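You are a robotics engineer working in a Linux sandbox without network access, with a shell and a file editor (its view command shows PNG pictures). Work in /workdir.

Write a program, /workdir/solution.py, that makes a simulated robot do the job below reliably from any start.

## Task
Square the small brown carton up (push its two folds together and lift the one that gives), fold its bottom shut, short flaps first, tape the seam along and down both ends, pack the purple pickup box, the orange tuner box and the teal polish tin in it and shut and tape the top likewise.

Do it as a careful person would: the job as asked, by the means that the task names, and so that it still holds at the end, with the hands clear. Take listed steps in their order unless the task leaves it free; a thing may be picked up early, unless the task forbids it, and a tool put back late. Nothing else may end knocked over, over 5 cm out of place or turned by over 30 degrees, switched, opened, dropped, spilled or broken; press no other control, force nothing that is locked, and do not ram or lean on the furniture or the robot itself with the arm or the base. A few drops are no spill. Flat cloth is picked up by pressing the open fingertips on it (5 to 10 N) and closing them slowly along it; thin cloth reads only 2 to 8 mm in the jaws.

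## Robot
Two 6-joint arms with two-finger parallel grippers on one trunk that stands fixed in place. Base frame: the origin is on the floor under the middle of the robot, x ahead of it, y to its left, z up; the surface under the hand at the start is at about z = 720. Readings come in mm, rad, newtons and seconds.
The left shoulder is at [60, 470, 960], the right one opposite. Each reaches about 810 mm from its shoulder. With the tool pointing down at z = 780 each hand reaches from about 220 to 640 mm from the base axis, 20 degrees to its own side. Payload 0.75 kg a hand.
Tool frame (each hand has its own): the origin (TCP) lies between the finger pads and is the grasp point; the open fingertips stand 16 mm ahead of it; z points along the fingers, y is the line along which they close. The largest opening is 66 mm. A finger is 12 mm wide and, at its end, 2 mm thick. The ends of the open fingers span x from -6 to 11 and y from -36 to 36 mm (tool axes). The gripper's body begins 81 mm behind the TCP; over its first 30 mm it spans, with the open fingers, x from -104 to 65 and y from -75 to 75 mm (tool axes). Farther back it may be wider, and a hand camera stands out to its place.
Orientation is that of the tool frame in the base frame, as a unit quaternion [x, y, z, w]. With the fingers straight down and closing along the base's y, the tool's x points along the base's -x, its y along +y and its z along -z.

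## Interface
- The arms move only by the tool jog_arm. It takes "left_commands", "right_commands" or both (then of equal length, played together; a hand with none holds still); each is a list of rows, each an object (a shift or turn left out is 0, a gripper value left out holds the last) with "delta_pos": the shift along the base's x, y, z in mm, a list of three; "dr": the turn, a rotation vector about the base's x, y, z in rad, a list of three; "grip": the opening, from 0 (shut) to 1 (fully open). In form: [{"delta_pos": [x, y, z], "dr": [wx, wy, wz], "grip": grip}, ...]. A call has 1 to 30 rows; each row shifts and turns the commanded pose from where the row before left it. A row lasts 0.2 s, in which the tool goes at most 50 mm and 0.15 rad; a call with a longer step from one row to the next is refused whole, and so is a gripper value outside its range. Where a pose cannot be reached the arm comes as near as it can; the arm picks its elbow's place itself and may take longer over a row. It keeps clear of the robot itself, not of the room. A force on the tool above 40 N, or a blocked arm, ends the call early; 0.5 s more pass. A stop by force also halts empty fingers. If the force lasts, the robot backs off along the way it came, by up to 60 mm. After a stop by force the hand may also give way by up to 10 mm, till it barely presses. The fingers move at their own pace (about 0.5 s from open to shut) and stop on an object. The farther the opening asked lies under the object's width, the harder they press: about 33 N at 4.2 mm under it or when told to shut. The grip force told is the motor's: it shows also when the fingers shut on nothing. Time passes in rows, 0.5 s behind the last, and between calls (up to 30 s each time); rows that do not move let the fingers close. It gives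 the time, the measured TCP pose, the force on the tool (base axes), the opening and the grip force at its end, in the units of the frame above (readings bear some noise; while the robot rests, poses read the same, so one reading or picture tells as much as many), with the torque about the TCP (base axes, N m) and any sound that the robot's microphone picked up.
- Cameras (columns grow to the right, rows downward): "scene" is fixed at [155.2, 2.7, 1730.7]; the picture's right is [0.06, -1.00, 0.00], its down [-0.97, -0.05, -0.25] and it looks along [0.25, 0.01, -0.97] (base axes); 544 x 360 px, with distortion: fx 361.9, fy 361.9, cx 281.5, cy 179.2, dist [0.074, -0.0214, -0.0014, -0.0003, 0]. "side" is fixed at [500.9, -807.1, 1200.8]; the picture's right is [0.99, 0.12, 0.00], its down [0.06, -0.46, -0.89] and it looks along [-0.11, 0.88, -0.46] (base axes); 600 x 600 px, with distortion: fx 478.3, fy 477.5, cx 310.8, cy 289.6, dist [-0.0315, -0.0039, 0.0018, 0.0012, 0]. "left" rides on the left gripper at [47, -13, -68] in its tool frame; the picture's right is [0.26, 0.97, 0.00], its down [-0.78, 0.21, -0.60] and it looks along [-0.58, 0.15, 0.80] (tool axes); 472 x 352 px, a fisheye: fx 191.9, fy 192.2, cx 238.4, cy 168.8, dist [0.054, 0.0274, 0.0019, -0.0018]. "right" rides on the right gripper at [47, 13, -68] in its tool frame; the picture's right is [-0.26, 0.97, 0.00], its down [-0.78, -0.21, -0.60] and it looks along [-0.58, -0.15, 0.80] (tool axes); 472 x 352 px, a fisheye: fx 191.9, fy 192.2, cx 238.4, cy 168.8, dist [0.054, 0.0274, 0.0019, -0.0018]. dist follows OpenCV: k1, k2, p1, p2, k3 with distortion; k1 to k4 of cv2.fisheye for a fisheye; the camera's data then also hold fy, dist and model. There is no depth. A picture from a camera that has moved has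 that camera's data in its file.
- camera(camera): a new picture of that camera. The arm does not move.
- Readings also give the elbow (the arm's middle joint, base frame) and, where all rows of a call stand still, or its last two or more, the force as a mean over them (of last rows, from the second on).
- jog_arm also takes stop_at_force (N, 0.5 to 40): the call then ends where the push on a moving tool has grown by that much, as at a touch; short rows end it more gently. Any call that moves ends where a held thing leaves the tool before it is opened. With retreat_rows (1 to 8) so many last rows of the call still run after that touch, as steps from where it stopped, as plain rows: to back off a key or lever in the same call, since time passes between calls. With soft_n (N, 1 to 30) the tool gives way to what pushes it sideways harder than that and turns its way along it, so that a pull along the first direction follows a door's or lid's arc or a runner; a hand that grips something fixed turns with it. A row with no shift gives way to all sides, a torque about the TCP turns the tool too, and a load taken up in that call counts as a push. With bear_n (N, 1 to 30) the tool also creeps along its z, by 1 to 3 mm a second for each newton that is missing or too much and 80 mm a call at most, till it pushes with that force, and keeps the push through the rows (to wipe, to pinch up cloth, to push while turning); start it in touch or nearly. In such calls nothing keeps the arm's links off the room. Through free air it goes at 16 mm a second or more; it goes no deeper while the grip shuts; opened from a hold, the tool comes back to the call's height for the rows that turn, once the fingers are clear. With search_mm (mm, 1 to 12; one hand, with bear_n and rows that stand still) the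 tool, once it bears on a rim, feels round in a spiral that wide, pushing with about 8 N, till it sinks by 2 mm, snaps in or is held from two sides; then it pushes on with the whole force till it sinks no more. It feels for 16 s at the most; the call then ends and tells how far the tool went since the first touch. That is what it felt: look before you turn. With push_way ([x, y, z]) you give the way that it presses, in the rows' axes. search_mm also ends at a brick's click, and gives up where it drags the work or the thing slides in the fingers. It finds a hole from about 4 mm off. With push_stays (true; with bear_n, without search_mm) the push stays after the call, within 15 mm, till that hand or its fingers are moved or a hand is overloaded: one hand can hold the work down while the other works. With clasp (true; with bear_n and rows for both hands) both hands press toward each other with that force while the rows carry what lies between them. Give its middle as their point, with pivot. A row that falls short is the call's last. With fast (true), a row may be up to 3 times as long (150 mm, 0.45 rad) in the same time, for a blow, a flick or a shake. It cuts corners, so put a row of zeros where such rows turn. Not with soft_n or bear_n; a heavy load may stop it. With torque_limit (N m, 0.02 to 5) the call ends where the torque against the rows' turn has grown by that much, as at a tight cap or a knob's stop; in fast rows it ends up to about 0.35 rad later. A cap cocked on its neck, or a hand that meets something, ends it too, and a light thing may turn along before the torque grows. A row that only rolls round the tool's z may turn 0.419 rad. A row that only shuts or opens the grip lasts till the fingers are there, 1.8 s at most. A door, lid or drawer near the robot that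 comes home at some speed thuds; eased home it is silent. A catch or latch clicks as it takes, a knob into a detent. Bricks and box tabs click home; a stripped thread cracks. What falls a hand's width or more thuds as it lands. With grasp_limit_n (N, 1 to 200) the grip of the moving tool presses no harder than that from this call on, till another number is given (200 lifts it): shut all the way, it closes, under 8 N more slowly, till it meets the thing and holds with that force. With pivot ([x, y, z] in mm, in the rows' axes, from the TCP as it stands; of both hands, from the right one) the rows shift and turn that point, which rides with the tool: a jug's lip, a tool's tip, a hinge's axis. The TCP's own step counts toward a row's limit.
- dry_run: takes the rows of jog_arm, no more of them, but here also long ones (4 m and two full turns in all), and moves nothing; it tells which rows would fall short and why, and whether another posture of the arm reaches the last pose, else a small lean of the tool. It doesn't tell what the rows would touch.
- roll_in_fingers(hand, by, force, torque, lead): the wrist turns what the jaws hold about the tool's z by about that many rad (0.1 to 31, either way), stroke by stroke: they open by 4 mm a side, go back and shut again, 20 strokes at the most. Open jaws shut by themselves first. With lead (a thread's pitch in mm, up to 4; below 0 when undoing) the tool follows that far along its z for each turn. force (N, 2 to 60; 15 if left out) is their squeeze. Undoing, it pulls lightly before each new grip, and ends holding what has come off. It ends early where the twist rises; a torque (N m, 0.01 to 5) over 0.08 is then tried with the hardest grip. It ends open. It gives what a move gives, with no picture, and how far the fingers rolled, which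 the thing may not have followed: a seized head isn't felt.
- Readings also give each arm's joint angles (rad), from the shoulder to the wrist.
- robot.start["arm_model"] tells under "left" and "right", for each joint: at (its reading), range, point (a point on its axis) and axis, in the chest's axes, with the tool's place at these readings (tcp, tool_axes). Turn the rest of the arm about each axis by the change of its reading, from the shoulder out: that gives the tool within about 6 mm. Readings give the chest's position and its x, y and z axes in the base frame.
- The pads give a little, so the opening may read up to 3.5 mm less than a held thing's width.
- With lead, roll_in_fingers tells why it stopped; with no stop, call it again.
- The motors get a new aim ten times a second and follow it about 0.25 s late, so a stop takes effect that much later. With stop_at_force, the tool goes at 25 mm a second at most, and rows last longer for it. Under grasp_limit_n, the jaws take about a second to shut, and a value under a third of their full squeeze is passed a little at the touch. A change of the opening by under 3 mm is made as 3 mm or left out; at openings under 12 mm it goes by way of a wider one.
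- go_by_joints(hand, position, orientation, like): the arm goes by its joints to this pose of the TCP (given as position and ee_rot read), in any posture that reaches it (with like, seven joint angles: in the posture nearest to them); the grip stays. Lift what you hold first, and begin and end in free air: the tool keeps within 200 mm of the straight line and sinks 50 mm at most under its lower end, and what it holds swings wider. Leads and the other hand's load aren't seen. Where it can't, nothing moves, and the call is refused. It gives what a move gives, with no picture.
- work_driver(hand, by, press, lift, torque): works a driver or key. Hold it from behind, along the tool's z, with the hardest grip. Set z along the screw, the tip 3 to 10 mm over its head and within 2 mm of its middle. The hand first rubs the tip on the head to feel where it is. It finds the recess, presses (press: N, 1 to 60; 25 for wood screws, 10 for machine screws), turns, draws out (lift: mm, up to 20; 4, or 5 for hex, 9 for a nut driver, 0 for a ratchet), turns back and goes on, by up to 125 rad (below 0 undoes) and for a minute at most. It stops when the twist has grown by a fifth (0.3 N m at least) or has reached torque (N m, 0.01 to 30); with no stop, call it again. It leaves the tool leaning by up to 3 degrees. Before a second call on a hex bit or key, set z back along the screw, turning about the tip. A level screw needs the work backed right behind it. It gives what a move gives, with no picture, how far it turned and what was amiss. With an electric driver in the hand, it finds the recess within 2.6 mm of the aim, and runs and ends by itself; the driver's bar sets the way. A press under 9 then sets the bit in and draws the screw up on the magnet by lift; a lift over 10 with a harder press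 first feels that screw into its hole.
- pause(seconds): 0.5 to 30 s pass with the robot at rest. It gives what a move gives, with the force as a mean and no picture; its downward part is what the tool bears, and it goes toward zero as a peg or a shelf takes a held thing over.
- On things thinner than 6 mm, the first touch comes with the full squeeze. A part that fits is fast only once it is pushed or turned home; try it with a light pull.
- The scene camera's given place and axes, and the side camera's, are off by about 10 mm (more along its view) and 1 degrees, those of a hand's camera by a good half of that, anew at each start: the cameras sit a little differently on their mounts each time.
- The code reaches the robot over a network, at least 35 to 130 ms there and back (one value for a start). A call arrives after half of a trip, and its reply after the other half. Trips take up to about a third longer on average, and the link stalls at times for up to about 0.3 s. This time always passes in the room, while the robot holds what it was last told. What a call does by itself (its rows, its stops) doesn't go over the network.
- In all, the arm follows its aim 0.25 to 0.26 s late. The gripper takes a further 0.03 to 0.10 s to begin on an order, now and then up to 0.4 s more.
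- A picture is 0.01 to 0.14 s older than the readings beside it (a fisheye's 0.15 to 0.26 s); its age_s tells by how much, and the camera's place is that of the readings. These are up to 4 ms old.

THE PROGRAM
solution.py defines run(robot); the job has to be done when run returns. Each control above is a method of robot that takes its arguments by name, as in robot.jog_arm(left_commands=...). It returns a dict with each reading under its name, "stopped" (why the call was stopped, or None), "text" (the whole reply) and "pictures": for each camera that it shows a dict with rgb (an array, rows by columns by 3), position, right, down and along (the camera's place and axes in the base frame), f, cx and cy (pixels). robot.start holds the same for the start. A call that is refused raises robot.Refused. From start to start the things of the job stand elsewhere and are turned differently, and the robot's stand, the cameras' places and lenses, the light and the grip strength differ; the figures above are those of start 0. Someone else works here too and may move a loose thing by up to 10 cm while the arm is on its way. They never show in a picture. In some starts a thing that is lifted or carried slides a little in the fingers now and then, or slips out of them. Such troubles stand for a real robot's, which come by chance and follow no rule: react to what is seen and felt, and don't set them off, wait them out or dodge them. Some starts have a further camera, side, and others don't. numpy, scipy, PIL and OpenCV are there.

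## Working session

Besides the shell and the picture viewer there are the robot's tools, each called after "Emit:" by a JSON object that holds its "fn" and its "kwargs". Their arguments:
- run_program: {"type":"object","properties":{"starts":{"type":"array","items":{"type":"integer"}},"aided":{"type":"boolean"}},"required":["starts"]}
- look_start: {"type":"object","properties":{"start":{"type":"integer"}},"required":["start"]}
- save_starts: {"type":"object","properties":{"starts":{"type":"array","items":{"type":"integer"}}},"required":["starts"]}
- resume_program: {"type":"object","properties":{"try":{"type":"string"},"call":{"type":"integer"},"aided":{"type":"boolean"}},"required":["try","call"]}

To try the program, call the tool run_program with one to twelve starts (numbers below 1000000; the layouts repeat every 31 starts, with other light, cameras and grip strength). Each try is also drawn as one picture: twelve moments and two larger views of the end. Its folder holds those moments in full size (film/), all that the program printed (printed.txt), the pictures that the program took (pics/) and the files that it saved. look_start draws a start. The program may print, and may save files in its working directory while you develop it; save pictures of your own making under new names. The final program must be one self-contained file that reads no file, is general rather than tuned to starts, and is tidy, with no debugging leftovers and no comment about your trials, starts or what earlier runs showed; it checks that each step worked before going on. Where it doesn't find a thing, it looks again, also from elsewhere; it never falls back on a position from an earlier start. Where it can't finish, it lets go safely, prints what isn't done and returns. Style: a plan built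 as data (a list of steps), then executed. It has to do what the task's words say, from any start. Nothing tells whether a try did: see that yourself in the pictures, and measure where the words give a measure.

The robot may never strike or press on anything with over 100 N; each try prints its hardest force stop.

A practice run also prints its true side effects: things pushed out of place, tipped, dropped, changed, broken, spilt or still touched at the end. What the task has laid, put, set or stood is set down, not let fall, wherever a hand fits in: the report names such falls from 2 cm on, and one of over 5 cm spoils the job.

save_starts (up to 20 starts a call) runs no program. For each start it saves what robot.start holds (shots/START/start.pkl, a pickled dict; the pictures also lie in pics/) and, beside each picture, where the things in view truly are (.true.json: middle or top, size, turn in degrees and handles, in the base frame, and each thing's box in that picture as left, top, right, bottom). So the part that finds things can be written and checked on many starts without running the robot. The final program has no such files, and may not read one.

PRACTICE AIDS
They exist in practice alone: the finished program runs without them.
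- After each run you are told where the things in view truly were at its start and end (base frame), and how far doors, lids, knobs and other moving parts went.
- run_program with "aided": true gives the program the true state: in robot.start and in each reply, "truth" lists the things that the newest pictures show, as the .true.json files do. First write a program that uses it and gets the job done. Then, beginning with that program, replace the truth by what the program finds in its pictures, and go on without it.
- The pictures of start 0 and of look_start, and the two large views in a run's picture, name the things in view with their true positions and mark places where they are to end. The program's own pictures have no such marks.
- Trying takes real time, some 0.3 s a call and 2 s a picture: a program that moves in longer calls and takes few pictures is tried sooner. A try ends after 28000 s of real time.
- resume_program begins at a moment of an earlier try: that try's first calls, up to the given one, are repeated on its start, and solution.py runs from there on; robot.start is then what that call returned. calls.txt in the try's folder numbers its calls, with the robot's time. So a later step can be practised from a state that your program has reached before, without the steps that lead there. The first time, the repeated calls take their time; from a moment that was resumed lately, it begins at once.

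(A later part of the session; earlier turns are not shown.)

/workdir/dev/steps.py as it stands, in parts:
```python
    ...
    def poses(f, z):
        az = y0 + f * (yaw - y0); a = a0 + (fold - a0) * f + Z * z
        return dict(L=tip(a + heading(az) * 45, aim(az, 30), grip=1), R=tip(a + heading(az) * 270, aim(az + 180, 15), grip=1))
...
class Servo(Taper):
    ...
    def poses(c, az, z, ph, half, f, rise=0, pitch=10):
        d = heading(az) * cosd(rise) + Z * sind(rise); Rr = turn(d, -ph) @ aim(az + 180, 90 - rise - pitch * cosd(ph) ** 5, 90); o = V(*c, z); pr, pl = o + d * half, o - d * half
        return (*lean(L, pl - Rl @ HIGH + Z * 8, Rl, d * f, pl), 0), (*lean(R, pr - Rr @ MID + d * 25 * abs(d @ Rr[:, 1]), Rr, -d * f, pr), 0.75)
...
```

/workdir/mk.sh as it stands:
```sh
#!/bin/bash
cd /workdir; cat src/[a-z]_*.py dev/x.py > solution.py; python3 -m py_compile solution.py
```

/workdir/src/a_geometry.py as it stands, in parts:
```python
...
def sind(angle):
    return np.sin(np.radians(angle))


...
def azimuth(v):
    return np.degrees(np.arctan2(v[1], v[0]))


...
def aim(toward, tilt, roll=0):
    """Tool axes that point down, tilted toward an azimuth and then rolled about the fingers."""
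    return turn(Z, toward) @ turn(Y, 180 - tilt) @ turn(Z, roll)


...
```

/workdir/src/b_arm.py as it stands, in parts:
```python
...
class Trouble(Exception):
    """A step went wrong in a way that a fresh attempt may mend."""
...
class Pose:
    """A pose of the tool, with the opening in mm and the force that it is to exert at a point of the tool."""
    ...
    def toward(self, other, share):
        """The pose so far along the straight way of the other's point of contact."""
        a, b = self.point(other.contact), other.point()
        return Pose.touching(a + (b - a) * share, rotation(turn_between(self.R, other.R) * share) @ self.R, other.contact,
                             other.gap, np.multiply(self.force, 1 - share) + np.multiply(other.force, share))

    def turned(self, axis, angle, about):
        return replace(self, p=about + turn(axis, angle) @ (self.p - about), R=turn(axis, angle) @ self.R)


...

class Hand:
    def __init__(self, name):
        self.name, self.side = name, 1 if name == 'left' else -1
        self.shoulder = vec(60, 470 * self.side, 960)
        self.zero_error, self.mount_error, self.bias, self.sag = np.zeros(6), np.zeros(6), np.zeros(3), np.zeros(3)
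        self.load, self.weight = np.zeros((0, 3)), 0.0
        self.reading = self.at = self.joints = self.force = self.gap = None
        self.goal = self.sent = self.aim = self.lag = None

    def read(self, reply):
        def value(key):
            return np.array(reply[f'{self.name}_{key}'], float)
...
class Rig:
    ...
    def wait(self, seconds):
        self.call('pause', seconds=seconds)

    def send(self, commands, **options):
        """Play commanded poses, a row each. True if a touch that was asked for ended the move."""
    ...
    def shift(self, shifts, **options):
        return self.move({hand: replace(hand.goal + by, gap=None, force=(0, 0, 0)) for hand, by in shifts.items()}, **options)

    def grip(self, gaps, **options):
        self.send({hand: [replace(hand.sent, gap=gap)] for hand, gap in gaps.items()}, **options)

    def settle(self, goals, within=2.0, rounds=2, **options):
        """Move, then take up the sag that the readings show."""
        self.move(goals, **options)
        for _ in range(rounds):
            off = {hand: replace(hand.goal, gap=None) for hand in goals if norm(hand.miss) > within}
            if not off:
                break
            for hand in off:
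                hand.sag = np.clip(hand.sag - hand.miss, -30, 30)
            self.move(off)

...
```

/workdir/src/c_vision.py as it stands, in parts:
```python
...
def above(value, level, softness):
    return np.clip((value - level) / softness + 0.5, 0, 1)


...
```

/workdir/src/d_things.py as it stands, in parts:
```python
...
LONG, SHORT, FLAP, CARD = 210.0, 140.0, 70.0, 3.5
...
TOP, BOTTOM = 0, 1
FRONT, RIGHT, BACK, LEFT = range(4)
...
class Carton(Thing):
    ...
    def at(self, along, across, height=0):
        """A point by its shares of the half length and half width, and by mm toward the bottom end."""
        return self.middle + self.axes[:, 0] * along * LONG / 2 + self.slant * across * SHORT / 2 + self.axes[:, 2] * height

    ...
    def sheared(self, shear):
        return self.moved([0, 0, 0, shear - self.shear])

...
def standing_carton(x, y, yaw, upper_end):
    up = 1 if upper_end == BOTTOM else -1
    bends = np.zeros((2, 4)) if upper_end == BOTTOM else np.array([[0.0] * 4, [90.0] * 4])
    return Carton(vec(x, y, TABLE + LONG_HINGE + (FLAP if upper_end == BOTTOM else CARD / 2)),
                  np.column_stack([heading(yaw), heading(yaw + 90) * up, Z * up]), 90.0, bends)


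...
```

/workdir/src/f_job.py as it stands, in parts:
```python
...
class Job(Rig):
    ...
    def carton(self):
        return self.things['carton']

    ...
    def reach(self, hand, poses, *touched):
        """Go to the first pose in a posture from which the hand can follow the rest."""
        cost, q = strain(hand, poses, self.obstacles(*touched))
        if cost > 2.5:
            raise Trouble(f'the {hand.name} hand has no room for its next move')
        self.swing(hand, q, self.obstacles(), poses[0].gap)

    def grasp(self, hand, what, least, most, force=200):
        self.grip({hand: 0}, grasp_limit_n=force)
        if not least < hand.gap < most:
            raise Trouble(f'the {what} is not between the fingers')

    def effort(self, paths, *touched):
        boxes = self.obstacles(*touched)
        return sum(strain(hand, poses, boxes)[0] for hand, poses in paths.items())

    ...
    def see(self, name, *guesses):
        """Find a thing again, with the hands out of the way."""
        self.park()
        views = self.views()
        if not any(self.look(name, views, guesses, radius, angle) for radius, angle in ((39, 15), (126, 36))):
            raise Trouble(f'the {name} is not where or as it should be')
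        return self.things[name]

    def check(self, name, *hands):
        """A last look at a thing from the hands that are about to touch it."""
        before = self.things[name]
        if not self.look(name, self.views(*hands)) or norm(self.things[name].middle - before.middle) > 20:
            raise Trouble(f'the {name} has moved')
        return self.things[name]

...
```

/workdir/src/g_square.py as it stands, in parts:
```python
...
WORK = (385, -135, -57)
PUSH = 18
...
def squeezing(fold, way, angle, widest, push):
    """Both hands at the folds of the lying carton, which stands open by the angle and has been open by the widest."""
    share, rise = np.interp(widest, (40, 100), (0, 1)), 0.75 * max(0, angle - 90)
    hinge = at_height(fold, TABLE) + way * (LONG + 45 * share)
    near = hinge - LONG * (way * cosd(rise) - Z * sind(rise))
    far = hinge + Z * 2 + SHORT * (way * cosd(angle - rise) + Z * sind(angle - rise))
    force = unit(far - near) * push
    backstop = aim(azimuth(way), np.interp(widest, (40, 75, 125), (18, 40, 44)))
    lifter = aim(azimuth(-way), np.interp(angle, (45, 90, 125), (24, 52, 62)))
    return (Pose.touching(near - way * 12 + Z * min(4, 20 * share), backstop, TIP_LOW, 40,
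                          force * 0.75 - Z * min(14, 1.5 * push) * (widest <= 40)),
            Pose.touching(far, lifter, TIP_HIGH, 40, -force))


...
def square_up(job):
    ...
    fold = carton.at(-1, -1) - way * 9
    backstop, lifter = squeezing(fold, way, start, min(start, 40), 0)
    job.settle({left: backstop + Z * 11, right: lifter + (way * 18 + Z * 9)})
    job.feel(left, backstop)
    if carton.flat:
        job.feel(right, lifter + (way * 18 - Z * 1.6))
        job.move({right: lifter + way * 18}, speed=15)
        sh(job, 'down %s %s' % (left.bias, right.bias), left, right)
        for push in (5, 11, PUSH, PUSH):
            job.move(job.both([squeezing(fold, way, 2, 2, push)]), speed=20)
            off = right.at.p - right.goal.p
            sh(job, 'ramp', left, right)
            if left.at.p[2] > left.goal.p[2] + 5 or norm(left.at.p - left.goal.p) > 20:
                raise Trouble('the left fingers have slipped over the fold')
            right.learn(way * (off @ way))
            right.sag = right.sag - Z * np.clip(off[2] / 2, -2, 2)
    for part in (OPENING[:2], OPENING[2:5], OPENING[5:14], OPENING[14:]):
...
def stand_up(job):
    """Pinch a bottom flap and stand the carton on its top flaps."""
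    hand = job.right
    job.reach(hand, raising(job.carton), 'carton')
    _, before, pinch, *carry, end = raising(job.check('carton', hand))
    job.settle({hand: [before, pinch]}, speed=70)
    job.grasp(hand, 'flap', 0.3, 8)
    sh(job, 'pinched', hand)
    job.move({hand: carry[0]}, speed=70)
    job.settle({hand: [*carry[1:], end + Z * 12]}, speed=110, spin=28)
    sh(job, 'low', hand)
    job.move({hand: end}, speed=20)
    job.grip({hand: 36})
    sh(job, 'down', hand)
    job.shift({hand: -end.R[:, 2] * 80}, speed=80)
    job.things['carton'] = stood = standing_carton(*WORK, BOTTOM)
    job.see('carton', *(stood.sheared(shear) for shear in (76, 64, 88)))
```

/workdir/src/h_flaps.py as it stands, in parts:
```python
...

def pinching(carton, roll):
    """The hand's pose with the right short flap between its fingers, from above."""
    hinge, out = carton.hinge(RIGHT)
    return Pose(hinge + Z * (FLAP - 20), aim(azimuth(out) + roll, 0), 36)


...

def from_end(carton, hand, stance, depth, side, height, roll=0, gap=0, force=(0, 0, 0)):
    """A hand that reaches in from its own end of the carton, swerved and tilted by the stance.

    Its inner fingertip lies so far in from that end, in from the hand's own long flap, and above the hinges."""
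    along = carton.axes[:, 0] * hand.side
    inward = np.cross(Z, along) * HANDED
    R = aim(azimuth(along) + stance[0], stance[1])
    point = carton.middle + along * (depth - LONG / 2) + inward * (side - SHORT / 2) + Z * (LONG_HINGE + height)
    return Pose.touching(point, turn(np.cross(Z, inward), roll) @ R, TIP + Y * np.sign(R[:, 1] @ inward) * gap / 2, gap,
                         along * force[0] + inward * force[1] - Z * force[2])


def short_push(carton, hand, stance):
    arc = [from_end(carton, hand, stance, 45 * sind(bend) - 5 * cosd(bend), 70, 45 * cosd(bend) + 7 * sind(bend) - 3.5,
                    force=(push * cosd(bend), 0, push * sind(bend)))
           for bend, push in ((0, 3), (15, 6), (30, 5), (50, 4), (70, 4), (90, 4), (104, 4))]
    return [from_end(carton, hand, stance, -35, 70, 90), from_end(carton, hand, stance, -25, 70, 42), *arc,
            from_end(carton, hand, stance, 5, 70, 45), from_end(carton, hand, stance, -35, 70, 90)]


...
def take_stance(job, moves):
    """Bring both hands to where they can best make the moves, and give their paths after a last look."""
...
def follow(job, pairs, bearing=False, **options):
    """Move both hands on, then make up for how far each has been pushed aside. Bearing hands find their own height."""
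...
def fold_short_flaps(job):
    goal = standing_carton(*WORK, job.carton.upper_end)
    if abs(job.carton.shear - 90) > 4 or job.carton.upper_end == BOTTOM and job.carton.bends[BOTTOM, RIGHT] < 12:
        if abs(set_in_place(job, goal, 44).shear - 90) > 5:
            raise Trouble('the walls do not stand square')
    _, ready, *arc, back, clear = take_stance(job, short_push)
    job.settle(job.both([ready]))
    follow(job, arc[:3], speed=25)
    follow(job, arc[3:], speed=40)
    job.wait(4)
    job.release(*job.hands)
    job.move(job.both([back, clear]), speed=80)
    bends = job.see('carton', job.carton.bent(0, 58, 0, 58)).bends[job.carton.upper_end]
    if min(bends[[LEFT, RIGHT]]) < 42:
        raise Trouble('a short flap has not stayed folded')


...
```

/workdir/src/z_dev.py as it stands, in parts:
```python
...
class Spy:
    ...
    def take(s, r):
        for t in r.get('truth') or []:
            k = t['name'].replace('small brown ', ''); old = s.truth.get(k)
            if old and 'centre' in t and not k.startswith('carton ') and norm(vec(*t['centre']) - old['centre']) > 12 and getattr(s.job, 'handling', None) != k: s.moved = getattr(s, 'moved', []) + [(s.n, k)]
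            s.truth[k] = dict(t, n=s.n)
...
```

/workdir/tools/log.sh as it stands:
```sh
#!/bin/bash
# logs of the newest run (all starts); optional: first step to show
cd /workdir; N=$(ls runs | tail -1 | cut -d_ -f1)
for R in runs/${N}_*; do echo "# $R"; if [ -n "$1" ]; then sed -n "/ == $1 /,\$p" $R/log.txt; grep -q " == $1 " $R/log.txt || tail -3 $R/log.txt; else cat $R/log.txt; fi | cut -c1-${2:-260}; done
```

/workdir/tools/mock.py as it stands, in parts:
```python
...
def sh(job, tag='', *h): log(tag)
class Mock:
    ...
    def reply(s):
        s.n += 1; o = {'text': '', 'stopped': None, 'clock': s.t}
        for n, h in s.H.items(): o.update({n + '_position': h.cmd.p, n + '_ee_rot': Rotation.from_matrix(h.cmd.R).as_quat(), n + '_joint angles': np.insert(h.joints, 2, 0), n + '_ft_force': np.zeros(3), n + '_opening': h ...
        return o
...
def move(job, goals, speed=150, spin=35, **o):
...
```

```bash
cd /workdir && cut -c1-230 runs/027*/log.txt | tail -22; sed -n '/^RESUME/,$p' runs/027*/solution.py | cut -c1-260; cut -c1-230 runs/059*/log.txt | tail -24
```

```text
72 pinched r p[ 471. -194.  936.] e[-1. -1. -8.] f[-4. -2.  0.] o2 Carton([ 396. -109.  843.] d-47 e3[  1.  -1. 100.] th77.4) ft=1 lb=1 rb=-2
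73 bent r p[ 453. -163.  931.] e[ 4.  2. 15.] f[-0. -1. 19.] o2 Carton([ 402. -107.  845.] d-53 e3[  2.  -3. 100.] th83.7) kb=-3 kt=-3 ft=4 lb=1 rb=48
76 open r p[ 461. -180.  929.] e[ 0. -0. -3.] f[-0.  0.  1.] o40 Carton([ 406. -103.  841.] d-54 e3[  0.   0. 100.] th84.1) kb=-2 lb=1 rb=24
77 free r p[ 446. -155.  995.] e[-0. -1. -8.] f[-3. -4. -2.] o40 Carton([ 406. -103.  841.] d-54 e3[  0.   0. 100.] th84.1) kb=-2 lb=1 rb=24
   by joints [14. 34. 60. 43. 99. 75.] 0.06 0.42
82 start l p[324.  20. 944.] e[ 4. -0.  0.] f[-1. -1.  1.] o0 | r p[ 489. -227.  938.] e[-3. -0. -8.] f[-5. -1. -0.] o0 Carton([ 406. -103.  841.] d-54 e3[  0.   0. 100.] th84.1) kb=-2 lb=1 rb=24
83 phi30 l p[350. -29. 948.] e[-0.  1. -5.] f[-4.  6.  1.] o0 | r p[ 470. -191.  933.] e[  8. -12. -17.] f[ 7. -1.  1.] o0 Carton([ 411. -121.  841.] d-49 e3[  0.  -0. 100.] th82.8) kb=-2 lb=10 rb=35
84 phi60 l p[362. -50. 934.] e[-0.  0. -2.] f[-5. 10.  4.] o0 | r p[ 469. -182.  924.] e[ 18. -24.  -9.] f[ 6. -5.  6.] o0 Carton([ 415. -127.  841.] d-46 e3[  0.   0. 100.] th82.2) kb=-7 kt=2 fb=-3 lb=38 rb=54
86 phi90 l p[377. -59. 920.] e[ 8.  2. 11.] f[-5. 12. 12.] o0 | r p[ 469. -177.  911.] e[ 24. -28.   4.] f[ 4. -8. 12.] o0 Carton([ 421. -127.  841.] d-46 e3[  0.   0. 100.] th85.4) kb=-8 kt=5 fb=-5 ft=-2 lb=67 rb=73
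89 phi110 l p[377. -62. 897.] e[ 8. -1.  6.] f[-1.  2.  6.] o0 | r p[ 466. -170.  901.] e[ 21. -21.  12.] f[ 5. -7. 22.] o0 Carton([ 422. -126.  841.] d-45 e3[  0.   0. 100.] th87.2) kb=-1 kt=6 ft=-2 lb=116 rb=88
   ! 91 stopped in row 2 (right hand): the force on the tool passed its limit at 42 N (the readings are from after the stop); the commanded pose is now the measured one []
91 phi130 l p[374. -62. 892.] e[0. 0. 0.] f[ 0. -4.  3.] o0 | r p[ 469. -168.  900.] e[0. 0. 0.] f[-0.  0.  3.] o0 Carton([ 423. -125.  841.] d-46 e3[  0.   0. 100.] th87.2) kt=6 fb=1 ft=-2 lb=128 rb=90
95 phi60 l p[363. -49. 924.] e[  0.   1. -11.] f[ 3. -4. -1.] o0 | r p[ 450. -158.  928.] e[-1. -0. -5.] f[-2. -1. -1.] o0 Carton([ 406. -116.  841.] d-50 e3[  0.  -0. 100.] th87.4) lb=75 rb=60
RESUME=(24,65)
def main(b):
    L, R = b.L, b.R; b.go(L=(L.cp + Y * 60, None)); park(b, L); m = true_carton(b)
    start_flap(b, R, m, flap_frames(m, True)[1])
    m = true_carton(b); fl = flap_frames(m, True)
    def path(f, roll, phis): return [on_flap(f, p, 55, np.interp(p, (0, 90, 125), (45, 30, 18)), roll) for p in phis]
    def whole(f, roll): p = path(f, roll, [-30, 0, 45, 90, 125]); return [(p[0][0] + Z * 70, p[0][1])] + p
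    rolls = [0, 180]
    for h, f, r in zip((L, R), fl, rolls): b.reach(h, whole(f, r), 0)
    def sweep(phis): b.go(L=path(fl[0], rolls[0], phis), R=path(fl[1], rolls[1], phis), v=10); sh(b, 'phi%d' % phis[-1])
    b.to(L=path(fl[0], rolls[0], [-30])[0], R=path(fl[1], rolls[1], [-30])[0], tries=2); sh(b, 'start')
    sweep([-15, 0, 15, 30]); sweep([45, 60]); b.snap('side'); sweep([75, 90]); b.snap('side','scene'); sweep([100, 110]); b.snap('side')
    sweep([120, 130]); b.snap('side', 'scene'); b.call('pause', seconds=5); sweep([120, 110, 100, 90, 75, 60]); b.snap('side')
{(0, 48): np.float64(-0.41), (0, 54): np.float64(0.18), (0, 60): np.float64(0.11), (-8, 48): np.float64(-0.42), (-8, 54): np.float64(-0.09), (-8, 60): np.float64(0.14), (8, 48): np.float64(-0.78), (8, 54): np.float64(-0.83), (8, 6
   by joints [  55.   12.  109. -125.   -8.  120.] -1.94 0.15
{(0, 48): np.float64(-0.14), (0, 54): np.float64(-0.06), (0, 60): np.float64(-0.02), (-8, 48): np.float64(-0.08), (-8, 54): np.float64(-0.0), (-8, 60): np.float64(0.04), (8, 48): np.float64(-0.29), (8, 54): np.float64(-0.19), (8, 
   ? ik left margin 0.77 jump 0.70 [ 55.5  23.  113.9 -32.4 -12.6  26.9] [345.   14.3 876.2]
421 short 30 l p[366. -27. 872.] e[-0.  7. -9.] f[-4.  6.  4.] o0 | r p[ 452. -216.  860.] e[ 11. -15.  -3.] f[ 6. -4.  0.] o0 Carton([ 410. -117.  772.] d-64 e3[   0.    0. -100.] th89.6) kb=90 fb=90 lb=90 lt=28 rb=90 rt=13
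422 short l p[377. -51. 828.] e[-0.  2. -0.] f[0. 1. 5.] o0 | r p[ 438. -188.  828.] e[ 1.  2. 12.] f[-1.  1.  6.] o0 Carton([ 410. -117.  772.] d-64 e3[   0.    0. -100.] th89.6) kb=90 fb=90 lb=90 lt=107 rb=90 rt=97
424 out l p[406.  41. 870.] e[-4.  4. -8.] f[-2.  3.  1.] o66 | r p[ 406. -274.  860.] e[ 0.  1. -3.] f[ 3. -0. -2.] o66 Carton([ 410. -117.  772.] d-64 e3[  -0.    0. -100.] th89.6) kb=90 fb=90 lb=90 lt=62 rb=90 rt=56
428 fork l p[436. -11. 825.] e[-3.  2. -1.] f[-0. -0.  6.] o66 | r p[ 382. -217.  836.] e[ 6. -0. 11.] f[ 1. -0.  6.] o66 Carton([ 410. -117.  772.] d-64 e3[   0.    0. -100.] th89.6) kb=90 fb=90 lb=90 lt=114 rb=90 rt=88
429 fork l p[437. -14. 826.] e[-3.  2. -4.] f[-1.  2.  4.] o66 | r p[ 378. -213.  831.] e[ 3.  3. 11.] f[-0.  1.  6.] o66 Carton([ 410. -117.  772.] d-64 e3[   0.    0. -100.] th89.6) kb=90 fb=90 lb=90 lt=110 rb=90 rt=99
   ? ik left margin 0.48 jump 0.68 [ 49.3  39.4  92.  -72.7  -9.5  58.8] [437.9 -17.1 832.2]
431 roll25 l p[439. -15. 841.] e[10.  7. -3.] f[3. 0. 6.] o65 | r p[ 388. -213.  843.] e[ 3.  1. 11.] f[-2. -1.  8.] o65 Carton([ 410. -117.  772.] d-64 e3[   0.    0. -100.] th89.6) kb=90 fb=90 lb=90 lt=108 rb=90 rt=99
432 roll40 l p[424. -23. 851.] e[22. 16.  2.] f[ 6. -0.  4.] o62 | r p[ 400. -210.  849.] e[ 1. -3. 11.] f[-9. -6. 10.] o61 Carton([ 411. -117.  772.] d-63 e3[   0.    0. -100.] th89.6) kb=90 kt=12 fb=90 ft=6 lb=90 lt=98 rb=90 rt=
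433 roll52 l p[416. -27. 856.] e[25. 17.  9.] f[ 0. 10. 13.] o52 | r p[ 410. -207.  850.] e[ 2. -5. 13.] f[-10.  -8.  15.] o52 Carton([ 411. -116.  772.] d-62 e3[  -0.    0. -100.] th89.6) kb=90 kt=26 fb=90 ft=20 lb=90 lt=90 rb=90
434 roll62 l p[407. -32. 857.] e[28. 18. 18.] f[-6. 18. 23.] o41 | r p[ 420. -203.  848.] e[ 4. -8. 16.] f[-12. -11.  20.] o42 Carton([ 412. -116.  772.] d-61 e3[   0.    0. -100.] th89.6) kb=90 kt=39 fb=90 ft=34 lb=90 lt=86 rb=90
435 roll70 l p[400. -36. 856.] e[26. 15. 27.] f[-8. 21. 30.] o31 | r p[ 425. -199.  844.] e[ 5. -8. 19.] f[-13. -12.  22.] o31 Carton([ 412. -117.  772.] d-61 e3[   0.    0. -100.] th89.7) kb=90 kt=51 fb=90 ft=45 lb=90 lt=87 rb=90
   ! 436 stopped in row 2 (left hand): the force on the tool passed its limit at 42 N (the readings are from after the stop); the commanded pose is now the measured one []
                                           ^^^^^^^^^^^^^^^^^^^^^^^^^^^^^^^^
RuntimeError: stopped in row 2 (left hand): the force on the tool passed its limit at 42 N (the readings are from after the stop); the commanded pose is now the measured one
```

View /workdir/runs/066_start21/film.png

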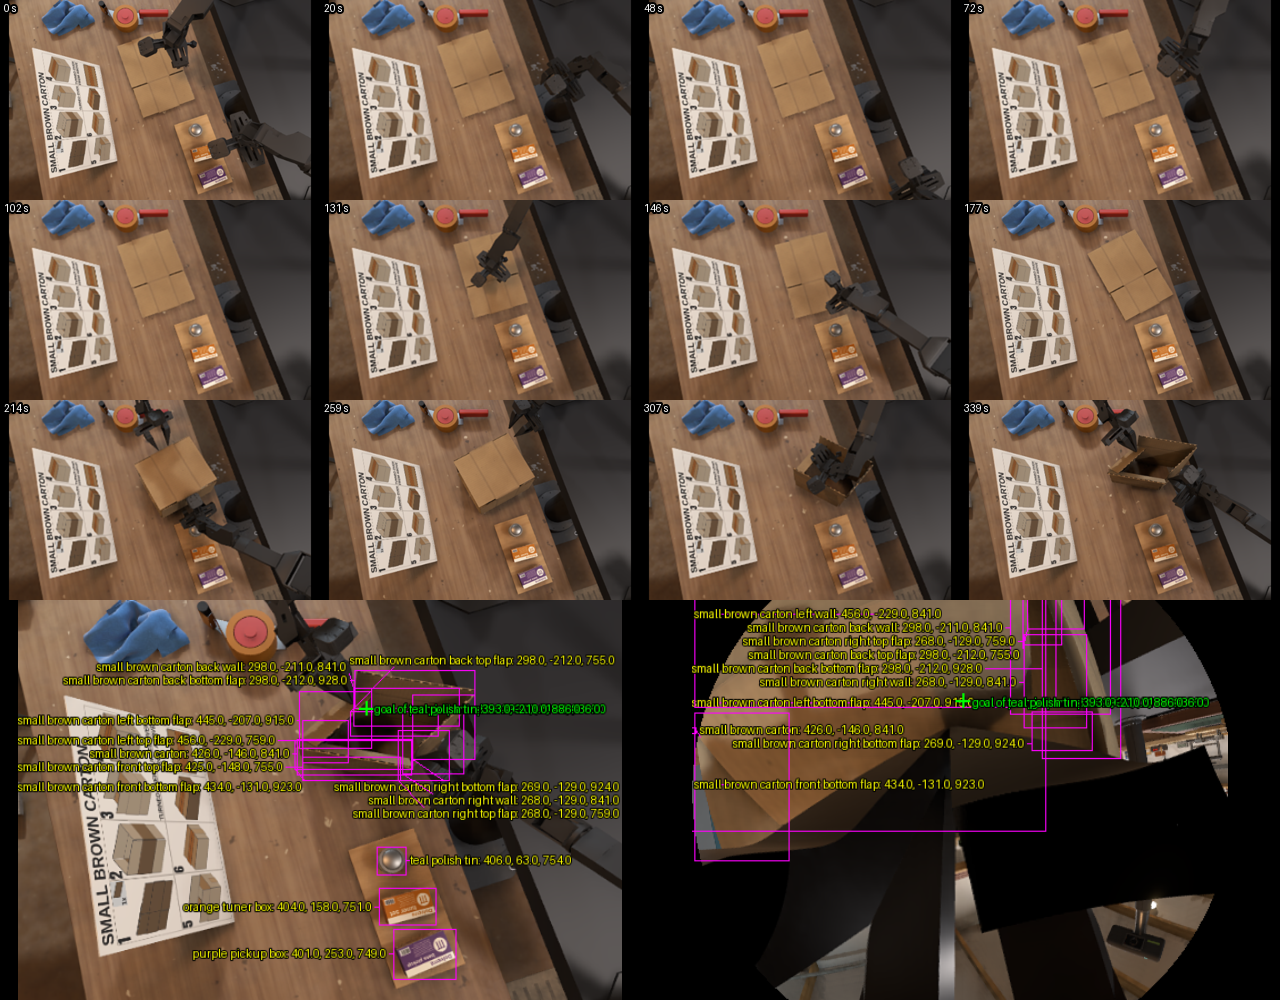

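```bash
cd /workdir && python3 - <<'E'
s=open('src/h_flaps.py').read()
a=s.index('def pinching('); b=s.index('def from_end(')
s=s[:a]+'''def pinching(carton, wall, roll, bend):
    """The hand's pose with a short flap, bent so far, between its fingers."""
    hinge, out = carton.hinge(wall)
    return Pose(hinge + Z * (FLAP - 20), aim(azimuth(out) + roll, 0)).turned(np.cross(out, Z), bend, hinge)


def set_in_place(job, goal, wall=RIGHT, bend=0):
    """Carry the carton by a short flap to the goal, then bend that flap in while turning its wall square."""
    def path(carton, roll):
        first = carton.bends[carton.upper_end, wall]
        pinch, end = (pinching(place, wall, roll, first) for place in (carton, goal.sheared(carton.shear)))
        bent = [pinching(goal.sheared(shear), wall, roll, angle)
                for shear, angle in np.linspace((carton.shear, first), (95, bend), 5)[1:] if bend]
        return [replace(pinch + -pinch.R[:, 2] * 60, gap=36), pinch, pinch + Z * 14, end + Z * 14, end, *bent]

    hand = job.right
    roll = min((90, -90), key=lambda roll: job.effort({hand: path(job.carton, roll)}, 'carton'))
    job.reach(hand, path(job.carton, roll), 'carton')
    above, pinch, lifted, over, down, *bent = path(job.check('carton', hand), roll)
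    job.settle({hand: above.toward(pinch, 0.25)}, speed=70)
    job.move({hand: pinch}, speed=60)
    job.grasp(hand, 'flap', 0.3, 8)
    job.settle({hand: [lifted, over]}, speed=60, spin=20)
    job.move({hand: down}, speed=25)
    sh(job, 'down', hand)
    if bend:
        job.move({hand: bent}, spin=16)
        job.wait(3)
        sh(job, 'bent', hand)
        job.move({hand: pinching(goal.sheared(92), wall, roll, bend * 0.55)}, spin=18)
    job.grip({hand: 40})
    job.shift({hand: -hand.at.R[:, 2] * 80}, speed=80)
    bends = job.carton.bends[job.carton.upper_end].copy()
    bends[wall] = max(bends[wall], bend * 0.55)
    job.see('carton', *(goal.bent(*bends).sheared(shear) for shear in ((88, 79) if bend else (90,))))


'''+s[b:]
a=s.index("    goal = standing_carton(*WORK, job.carton.upper_end)"); b=s.index("    _, ready, *arc, back, clear = take_stance(job, short_push)")
s=s[:a]+'''    for wall in RIGHT, LEFT:
        if job.carton.upper_end == BOTTOM and (job.carton.bends[BOTTOM, wall] < 18 or job.carton.shear < 80):
            set_in_place(job, standing_carton(*WORK, BOTTOM), wall, 51)
    if abs(job.carton.shear - 90) > 10:
        raise Trouble('the walls do not stand square')
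'''+s[b:]
s=s.replace('''    arc = [from_end(carton, hand, stance, 45 * sind(bend)''','''    creased = carton.bends[carton.upper_end, LEFT if hand.side > 0 else RIGHT] > 15
    arc = [from_end(carton, hand, stance, 45 * sind(bend)''')
s=s.replace("for bend, push in ((0, 3), (15, 6), (30, 5), (50, 4), (70, 4), (90, 4), (104, 4))]","for bend, push in (*zip((0, 15, 30), (0, 0, 1) if creased else (3, 6, 5)), (50, 2), (70, 3), (90, 4), (104, 4))]")
s=s.replace("    follow(job, arc[3:], speed=40)\n","    follow(job, arc[3:5], speed=30)\n    follow(job, arc[5:], speed=30)\n")
open('src/h_flaps.py','w').write(s)
s=open('src/g_square.py').read()
s=s.replace("force * 0.75 - Z * min(14, 1.5 * push) * (widest <= 40)),","force * 0.75 - Z * 14 * (widest <= 40 and push > 0)),")
s=s.replace("for push in (5, 11, PUSH, PUSH):","for push in (0.1, 4, 11, PUSH, PUSH):")
open('src/g_square.py','w').write(s)
s=open('src/z_dev.py').read()
s=s.replace("""            if old and 'centre' in t and not k.startswith('carton ') and""","""            if old and 'centre' in t and not k.startswith('carton') and""")
open('src/z_dev.py','w').write(s)
E
python3 tools/mock.py 0 30; echo "RESUME='066_start0'" > dev/x.py; ./mk.sh
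```

```text
0 t [86, 112, 200, 281] calls 113 cpu 10
30 t [99, 126, 214, 295] calls 116 cpu 12
```

Emit:
{"fn": "resume_program", "kwargs": {"try": "066_start0", "call": 117, "aided": true}}

```text
start 0: the program ran to its end; ended at 388 s after 84 calls; force stops 0; side effects: order carton back bottom is still touched; order carton right bottom is still touched; order carton front bottom is still touched; picture: runs/067_start0/film.png
truly, at the start (base frame, mm): small brown carton middle [357.0, -93.0, 722.0], turned -82.0 degrees; purple pickup box middle [366.0, 298.0, 749.0], turned 46.0 degrees; small brown carton inside top [313.0, -99.0, 793.0], turned -82.0 degrees; orange tuner box middle [431.0, 228.0, 751.0], turned 39.0 degrees; teal polish tin middle [496.0, 158.0, 754.0], turned 43.0 degrees; small brown carton left wall middle [352.0, -58.0, 728.0], turned to 2.0 degrees (shut 90.0, open 0.0); order board middle [431.0, 228.0, 724.0], turned 43.0 degrees; small brown carton left bottom flap middle [270.0, -70.0, 728.0], turned to 0.0 degrees (shut 90.0, open 0.0); small brown carton front bottom flap middle [271.0, -105.0, 722.0], turned to 0.0 degrees (shut 90.0, open 0.0); small brown carton left top flap middle [433.0, -46.0, 728.0], turned to 0.0 degrees (shut 90.0, open 0.0); small brown carton front top flap middle [442.0, -80.0, 722.0], turned to 0.0 degrees (shut 90.0, open 0.0); small brown carton back wall middle [377.0, -231.0, 731.0], turned to 178.0 degrees (shut 90.0, open 0.0); small brown carton back bottom flap middle [291.0, -243.0, 731.0], turned to 0.0 degrees (shut 90.0, open 0.0); small brown carton back top flap middle [462.0, -219.0, 731.0], turned to 0.0 degrees (shut 90.0, open 0.0); small brown carton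 right wall middle [382.0, -266.0, 724.0], turned to 2.0 degrees (shut 90.0, open 0.0); small brown carton right bottom flap middle [300.0, -278.0, 724.0], turned to -0.0 degrees (shut 90.0, open 0.0)
truly, at the end (base frame, mm): small brown carton middle [450.0, -96.0, 841.0], turned 120.0 degrees; purple pickup box middle [366.0, 298.0, 749.0], turned 46.0 degrees; small brown carton inside top [388.0, -132.0, 886.0], turned 120.0 degrees; orange tuner box middle [431.0, 228.0, 751.0], turned 39.0 degrees; teal polish tin middle [496.0, 158.0, 754.0], turned 43.0 degrees; small brown carton left bottom flap middle [424.0, -194.0, 890.0], turned to 86.6 degrees (shut 90.0, open 0.0); small brown carton right bottom flap middle [352.0, -71.0, 887.0], turned to 91.5 degrees (shut 90.0, open 0.0); small brown carton back bottom flap middle [348.0, -156.0, 917.0], turned to 45.7 degrees (shut 90.0, open 0.0); small brown carton front bottom flap middle [426.0, -110.0, 915.0], turned to 49.3 degrees (shut 90.0, open 0.0); small brown carton left wall middle [442.0, -225.0, 841.0], turned to 90.2 degrees (shut 90.0, open 0.0); small brown carton right wall middle [334.0, -40.0, 841.0], turned to 90.2 degrees (shut 90.0, open 0.0); small brown carton back wall middle [326.0, -169.0, 841.0], turned to 89.8 degrees (shut 90.0, open 0.0); small brown carton right top flap middle [334.0, -40.0, 759.0], turned to 0.0 degrees (shut 90.0, open 0.0); small brown carton left top flap middle [442.0, -225.0, 759.0], turned to 0.0 degrees (shut 90.0, open 0.0); small brown carton back top flap middle [325.0, -169.0, 755.0], turned to -0.9 degrees (shut 90.0, open 0.0); small brown carton front top flap middle [448.0, -97.0, 755.0], turned to 2.5 degrees (shut 90.0, open 0.0)
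truly, parts that move: small brown carton left wall turns from 90 (shut) to 0 (open) degrees: 2 at the start, 2 to 135 on the way, 90.2 at the end; small brown carton left bottom flap turns from 90 (shut) to 0 (open) degrees: 0 at the start, -2.9 to 125 on the way, 86.6 at the end; small brown carton front bottom flap turns from 90 (shut) to 0 (open) degrees: 0 at the start, 0 to 49.3 on the way, 49.3 at the end; small brown carton left top flap turns from 90 (shut) to 0 (open) degrees: 0 at the start, 0 to 0 on the way, 0 at the end; small brown carton front top flap turns from 90 (shut) to 0 (open) degrees: 0 at the start, -1.7 to 4 on the way, 2.5 at the end; small brown carton back wall turns from 90 (shut) to 0 (open) degrees: 178 at the start, 45 to 178 on the way, 89.8 at the end; small brown carton back bottom flap turns from 90 (shut) to 0 (open) degrees: 0 at the start, -0.9 to 46.3 on the way, 45.7 at the end; small brown carton back top flap turns from 90 (shut) to 0 (open) degrees: 0 at the start, -1.3 to 3.6 on the way, -0.9 at the end
```

```bash
cd /workdir && tools/log.sh 3 200
```

```text
# runs/067_start0
117 == 3 fold the short bottom flaps t246
122  look carton m0.59 n373 err [-1 -1 0] th0 [1 0 1 2] C[403 -119 841] d-45 th75
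129 down r e[-1 2 2] f[1 0 1] o2 C[386 -129 843] d-57 th76
131 bent r e[-1 2 2] f[0 0 2] o3 C[383 -130 842] d-56 th94 B[-1 49 0 -1]
137  look carton m0.59 n270 err [-1 -2 0] th1 [0 1 1 0] C[383 -130 841] d-55 th91 B[-1 26 0 0]
142  look carton m0.62 n388 err [0 -2 0] th0 [-1 0 1 1] C[383 -130 841] d-55 th91 B[-1 26 0 -1]
148 down r e[0 -1 1] f[1 1 0] o2 C[388 -131 842] d-56 th90 B[-1 26 0 -1]
150 bent r e[1 -3 2] f[0 1 1] o2 C[390 -132 842] d-55 th92 B[-1 26 0 48]
156  look carton m0.56 n282 err [-1 -1 0] th1 [0 1 0 28] C[388 -130 841] d-55 th90 B[-1 26 0 0]
158  stances (0, 54) (0, 54)
163  look carton m0.56 n490 err [-1 -2 0] th1 [0 0 0 0] C[388 -129 841] d-55 th90 B[-1 26 0 25]
167  l e[-1 1 -3] f[-3 4 0] o0 r e[2 -1 1] f[6 -1 -1] o0 C[387 -129 841] d-55 th90 B[-1 30 0 30]
168  l e[-1 0 -4] f[-4 6 4] o0 r e[3 -5 1] f[3 -2 5] o0 C[388 -132 841] d-55 th89 B[-1 66 0 76]
169  l e[-1 2 -5] f[1 -2 6] o0 r e[-3 1 -2] f[0 0 3] o0 C[388 -132 841] d-56 th89 B[-1 103 0 116]
176  look carton m0.55 n279 err [-1 -1 0] th1 [0 1 1 63] C[388 -133 841] d-55 th89 B[-1 62 0 0]
176 == 4 fold the long bottom flaps t354
180  stances (8, 48) (-8, 48)
185  look carton m0.59 n524 err [-1 -2 0] th1 [0 1 0 -2] C[388 -133 841] d-55 th89 B[-1 62 0 68]
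189  l e[3 3 -5] f[0 0 16] r e[-5 -1 -15] f[0 1 11] C[387 -133 841] d-55 th89 B[-1 125 0 122]
190  l e[6 2 -3] f[2 2 16] r e[-3 2 -12] f[-8 -1 12] C[389 -132 841] d-55 th89 B[-1 125 0 122]
191  l e[-2 -1 2] f[3 -8 13] r e[-2 7 -2] f[4 5 16] o65 C[385 -132 841] d-56 th88 B[-1 112 0 113]
192  l e[-7 -4 2] f[2 -10 11] o64 r e[-3 7 4] f[5 7 17] o64 C[383 -134 841] d-57 th89 T[3 0 -2 0] B[2 102 5 107]
193  l e[-7 -4 0] f[-5 -4 19] o56 r e[-1 4 3] f[7 8 17] o56 C[384 -134 841] d-58 th90 T[4 0 -2 0] B[15 94 16 102]
194  l e[-10 -5 1] f[-4 -7 22] o44 r e[1 2 2] f[8 7 15] o44 C[385 -133 841] d-59 th90 B[28 84 30 96]
195  l e[-9 -4 1] f[-4 -6 21] o33 r e[1 -1 1] f[6 7 13] o33 C[386 -132 841] d-59 th90 B[39 86 42 94]
196  ! stopped in row 1 (left hand): the held thing left the tool; the commanded pose is now the measured one 
196 FAILED Trouble('stopped in row 1 (left hand): the held thing left the tool; the commanded pose is now the measured one') [('fold_long_flaps', 1560), ('follow', 1527), ('move', 337)] 
201  l e[-1 0 0] f[-1 1 4] o24 r e[0 0 0] f[-1 1 3] o23 C[388 -131 841] d-60 th90 B[46 87 49 92]
```

```bash
cd /workdir && python3 - <<'E'
s=open('src/b_arm.py').read()
s=s.replace("""            touched = re.search(r'row (\\d+).*as was asked', reply['stopped'] or '')
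""","""            touched = re.search(r'row (\\d+).*as was asked', reply['stopped'] or '')
            brushed = re.search(r'row (\\d+) \\((\\w+) hand.*left the tool', reply['stopped'] or '')
            if brushed and not getattr(self, brushed[2]).holds:
                for hand in parts:
                    hand.sent = hand.reading
                return self.send({hand: poses[first + int(brushed[1]):] for hand, poses in rows.items()}, **options)
""")
s=s.replace("self.load, self.weight = np.zeros((0, 3)), 0.0","self.holds, self.load, self.weight = None, np.zeros((0, 3)), 0.0")
s=s.replace("""    def settle(self, goals""","""    def let_go(self, hand, gap):
        hand.holds, hand.load, hand.weight = None, np.zeros((0, 3)), 0.0
        self.grip({hand: gap})

    def settle(self, goals""")
s=s.replace("class Hand:\n","class Hand:\n    holds = None\n\n")
open('src/b_arm.py','w').write(s)
s=open('src/f_job.py').read()
s=s.replace("""            raise Trouble(f'the {what} is not between the fingers')
""","""            raise Trouble(f'the {what} is not between the fingers')
        hand.holds = what
""")
open('src/f_job.py','w').write(s)
s=open('src/g_square.py').read()
s=s.replace("job.grip({hand: 36})","job.let_go(hand, 36)")
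open('src/g_square.py','w').write(s)
s=open('src/h_flaps.py').read()
s=s.replace("job.grip({hand: 40})","job.let_go(hand, 40)")
open('src/h_flaps.py','w').write(s)
E
echo "RESUME='067_start0'" > dev/x.py; ./mk.sh; head -3 runs/067_start0/calls.txt | cut -c1-200; tail -3 runs/067_start0/calls.txt | cut -c1-200
```

```text
1 3.5 s jog_arm
2 7.6 s jog_arm
3 7.7 s camera
199 387.5 s camera
200 387.6 s camera
201 387.7 s camera
```

Emit:
{"fn": "resume_program", "kwargs": {"try": "067_start0", "call": 176, "aided": true}}

```text
start 0: the program ran to its end; ended at 453 s after 53 calls; force stops 0; side effects: none; picture: runs/068_start0/film.png
truly, at the start (base frame, mm): small brown carton middle [357.0, -93.0, 722.0], turned -82.0 degrees; purple pickup box middle [366.0, 298.0, 749.0], turned 46.0 degrees; small brown carton inside top [313.0, -99.0, 793.0], turned -82.0 degrees; orange tuner box middle [431.0, 228.0, 751.0], turned 39.0 degrees; teal polish tin middle [496.0, 158.0, 754.0], turned 43.0 degrees; small brown carton left wall middle [352.0, -58.0, 728.0], turned to 2.0 degrees (shut 90.0, open 0.0); order board middle [431.0, 228.0, 724.0], turned 43.0 degrees; small brown carton left bottom flap middle [270.0, -70.0, 728.0], turned to 0.0 degrees (shut 90.0, open 0.0); small brown carton front bottom flap middle [271.0, -105.0, 722.0], turned to 0.0 degrees (shut 90.0, open 0.0); small brown carton left top flap middle [433.0, -46.0, 728.0], turned to 0.0 degrees (shut 90.0, open 0.0); small brown carton front top flap middle [442.0, -80.0, 722.0], turned to 0.0 degrees (shut 90.0, open 0.0); small brown carton back wall middle [377.0, -231.0, 731.0], turned to 178.0 degrees (shut 90.0, open 0.0); small brown carton back bottom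 flap middle [291.0, -243.0, 731.0], turned to 0.0 degrees (shut 90.0, open 0.0); small brown carton back top flap middle [462.0, -219.0, 731.0], turned to 0.0 degrees (shut 90.0, open 0.0); small brown carton right wall middle [382.0, -266.0, 724.0], turned to 2.0 degrees (shut 90.0, open 0.0); small brown carton right bottom flap middle [300.0, -278.0, 724.0], turned to -0.0 degrees (shut 90.0, open 0.0)
truly, at the end (base frame, mm): small brown carton middle [465.0, -102.0, 841.0], turned 112.0 degrees; purple pickup box middle [366.0, 298.0, 749.0], turned 46.0 degrees; small brown carton inside top [398.0, -129.0, 886.0], turned 112.0 degrees; orange tuner box middle [431.0, 228.0, 751.0], turned 39.0 degrees; teal polish tin middle [496.0, 158.0, 754.0], turned 43.0 degrees; red tape gun middle [378.0, -535.0, 749.0], turned -15.0 degrees; small brown carton left bottom flap middle [425.0, -194.0, 890.0], turned to 87.2 degrees (shut 90.0, open 0.0); small brown carton left wall middle [438.0, -227.0, 841.0], turned to 89.5 degrees (shut 90.0, open 0.0); small brown carton back bottom flap middle [357.0, -144.0, 914.0], turned to 51.5 degrees (shut 90.0, open 0.0)
truly, parts that move: small brown carton left wall turns from 90 (shut) to 0 (open) degrees: 2 at the start, 2 to 94.1 on the way, 89.5 at the end; small brown carton left bottom flap turns from 90 (shut) to 0 (open) degrees: 0 at the start, -2.9 to 125 on the way, 87.2 at the end; small brown carton front bottom flap turns from 90 (shut) to 0 (open) degrees: 0 at the start, 0 to 90.3 on the way, 51.6 at the end; small brown carton left top flap turns from 90 (shut) to 0 (open) degrees: 0 at the start, 0 to 0 on the way, 0 at the end; small brown carton front top flap turns from 90 (shut) to 0 (open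) degrees: 0 at the start, -1.6 to 2.5 on the way, 1.4 at the end; small brown carton back wall turns from 90 (shut) to 0 (open) degrees: 178 at the start, 85.9 to 178 on the way, 90.5 at the end; small brown carton back bottom flap turns from 90 (shut) to 0 (open) degrees: 0 at the start, -0.9 to 90.3 on the way, 51.5 at the end; small brown carton back top flap turns from 90 (shut) to 0 (open) degrees: 0 at the start, -2.7 to 2.6 on the way, 0.2 at the end
```

```bash
cd /workdir && tools/log.sh 4 200
```

```text
# runs/068_start0
176 == 4 fold the long bottom flaps t354
180  stances (8, 48) (-8, 48)
185  look carton m0.59 n529 err [-1 -2 0] th1 [1 2 0 -2] C[388 -133 841] d-55 th89 B[-1 62 0 68]
189  l e[4 3 -6] f[0 1 15] r e[-4 -3 -14] f[2 1 12] C[387 -133 841] d-56 th89 B[-1 125 0 122]
190  l e[5 2 -3] f[2 0 17] r e[-4 3 -12] f[-7 -1 11] C[388 -133 841] d-56 th89 B[-1 124 0 122]
191  l e[-2 -1 3] f[3 -7 13] r e[-2 7 -2] f[4 5 13] C[384 -133 841] d-56 th88 T[3 0 -2 0] B[-1 112 0 113]
192  l e[-7 -3 2] f[-1 -10 12] o64 r e[-3 7 4] f[5 8 16] o64 C[382 -134 841] d-57 th89 T[3 0 -2 0] B[3 102 4 107]
193  l e[-9 -5 1] f[-5 -4 21] o56 r e[-2 6 3] f[5 9 16] o56 C[382 -134 841] d-58 th89 B[15 94 15 102]
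194  l e[-10 -5 0] f[-1 -9 20] o44 r e[1 3 2] f[7 7 14] o44 C[383 -134 841] d-59 th90 B[28 85 28 96]
195  l e[-7 -3 1] f[-4 -8 20] o33 r e[2 -1 1] f[6 8 14] o33 C[386 -133 841] d-61 th90 B[40 86 40 94]
196  ! stopped in row 1 (left hand): the held thing left the tool; the commanded pose is now the measured one 
197  l e[-9 -4 1] f[-2 -9 19] o23 r e[3 -3 1] f[6 6 10] o24 C[386 -132 841] d-61 th90 B[50 87 50 92]
198  l e[-8 -3 0] f[-9 -1 18] o23 r e[3 -3 0] f[7 4 8] o24 C[386 -132 841] d-61 th90 T[-3 0 2 0] B[50 87 50 92]
202 loose l e[11 3 -3] f[0 0 -2] o60 r e[4 0 4] f[-1 0 -1] o60 C[400 -129 841] d-65 th91 B[26 85 26 85]
209  look carton m0.48 n288 err [-1 -2 0] th1 [1 0 28 87] C[398 -126 841] d-66 th90 B[26 83 0 0]
211  stances (0, 54) (0, 54)
216  look carton m0.50 n514 err [-1 -3 0] th1 [1 0 1 4] C[398 -126 841] d-66 th90 B[26 83 26 83]
220  l e[-7 -3 4] f[-3 -2 6] o0 r e[3 -2 4] f[6 2 -1] o0 C[395 -129 841] d-67 th90 B[28 83 28 83]
221  l e[-8 -3 4] f[-2 -5 6] o0 r e[1 -1 4] f[8 4 4] o0 C[394 -129 841] d-68 th90 B[54 87 54 87]
222  l e[2 4 1] f[-3 3 12] o0 r e[-1 -3 0] f[3 1 6] o0 C[394 -129 841] d-68 th89
229  look carton m0.54 n263 err [0 -2 0] th1 [2 -1 53 89] C[397 -127 841] d-68 th90 B[52 87 0 0]
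229 == end t452 cpu6 
```

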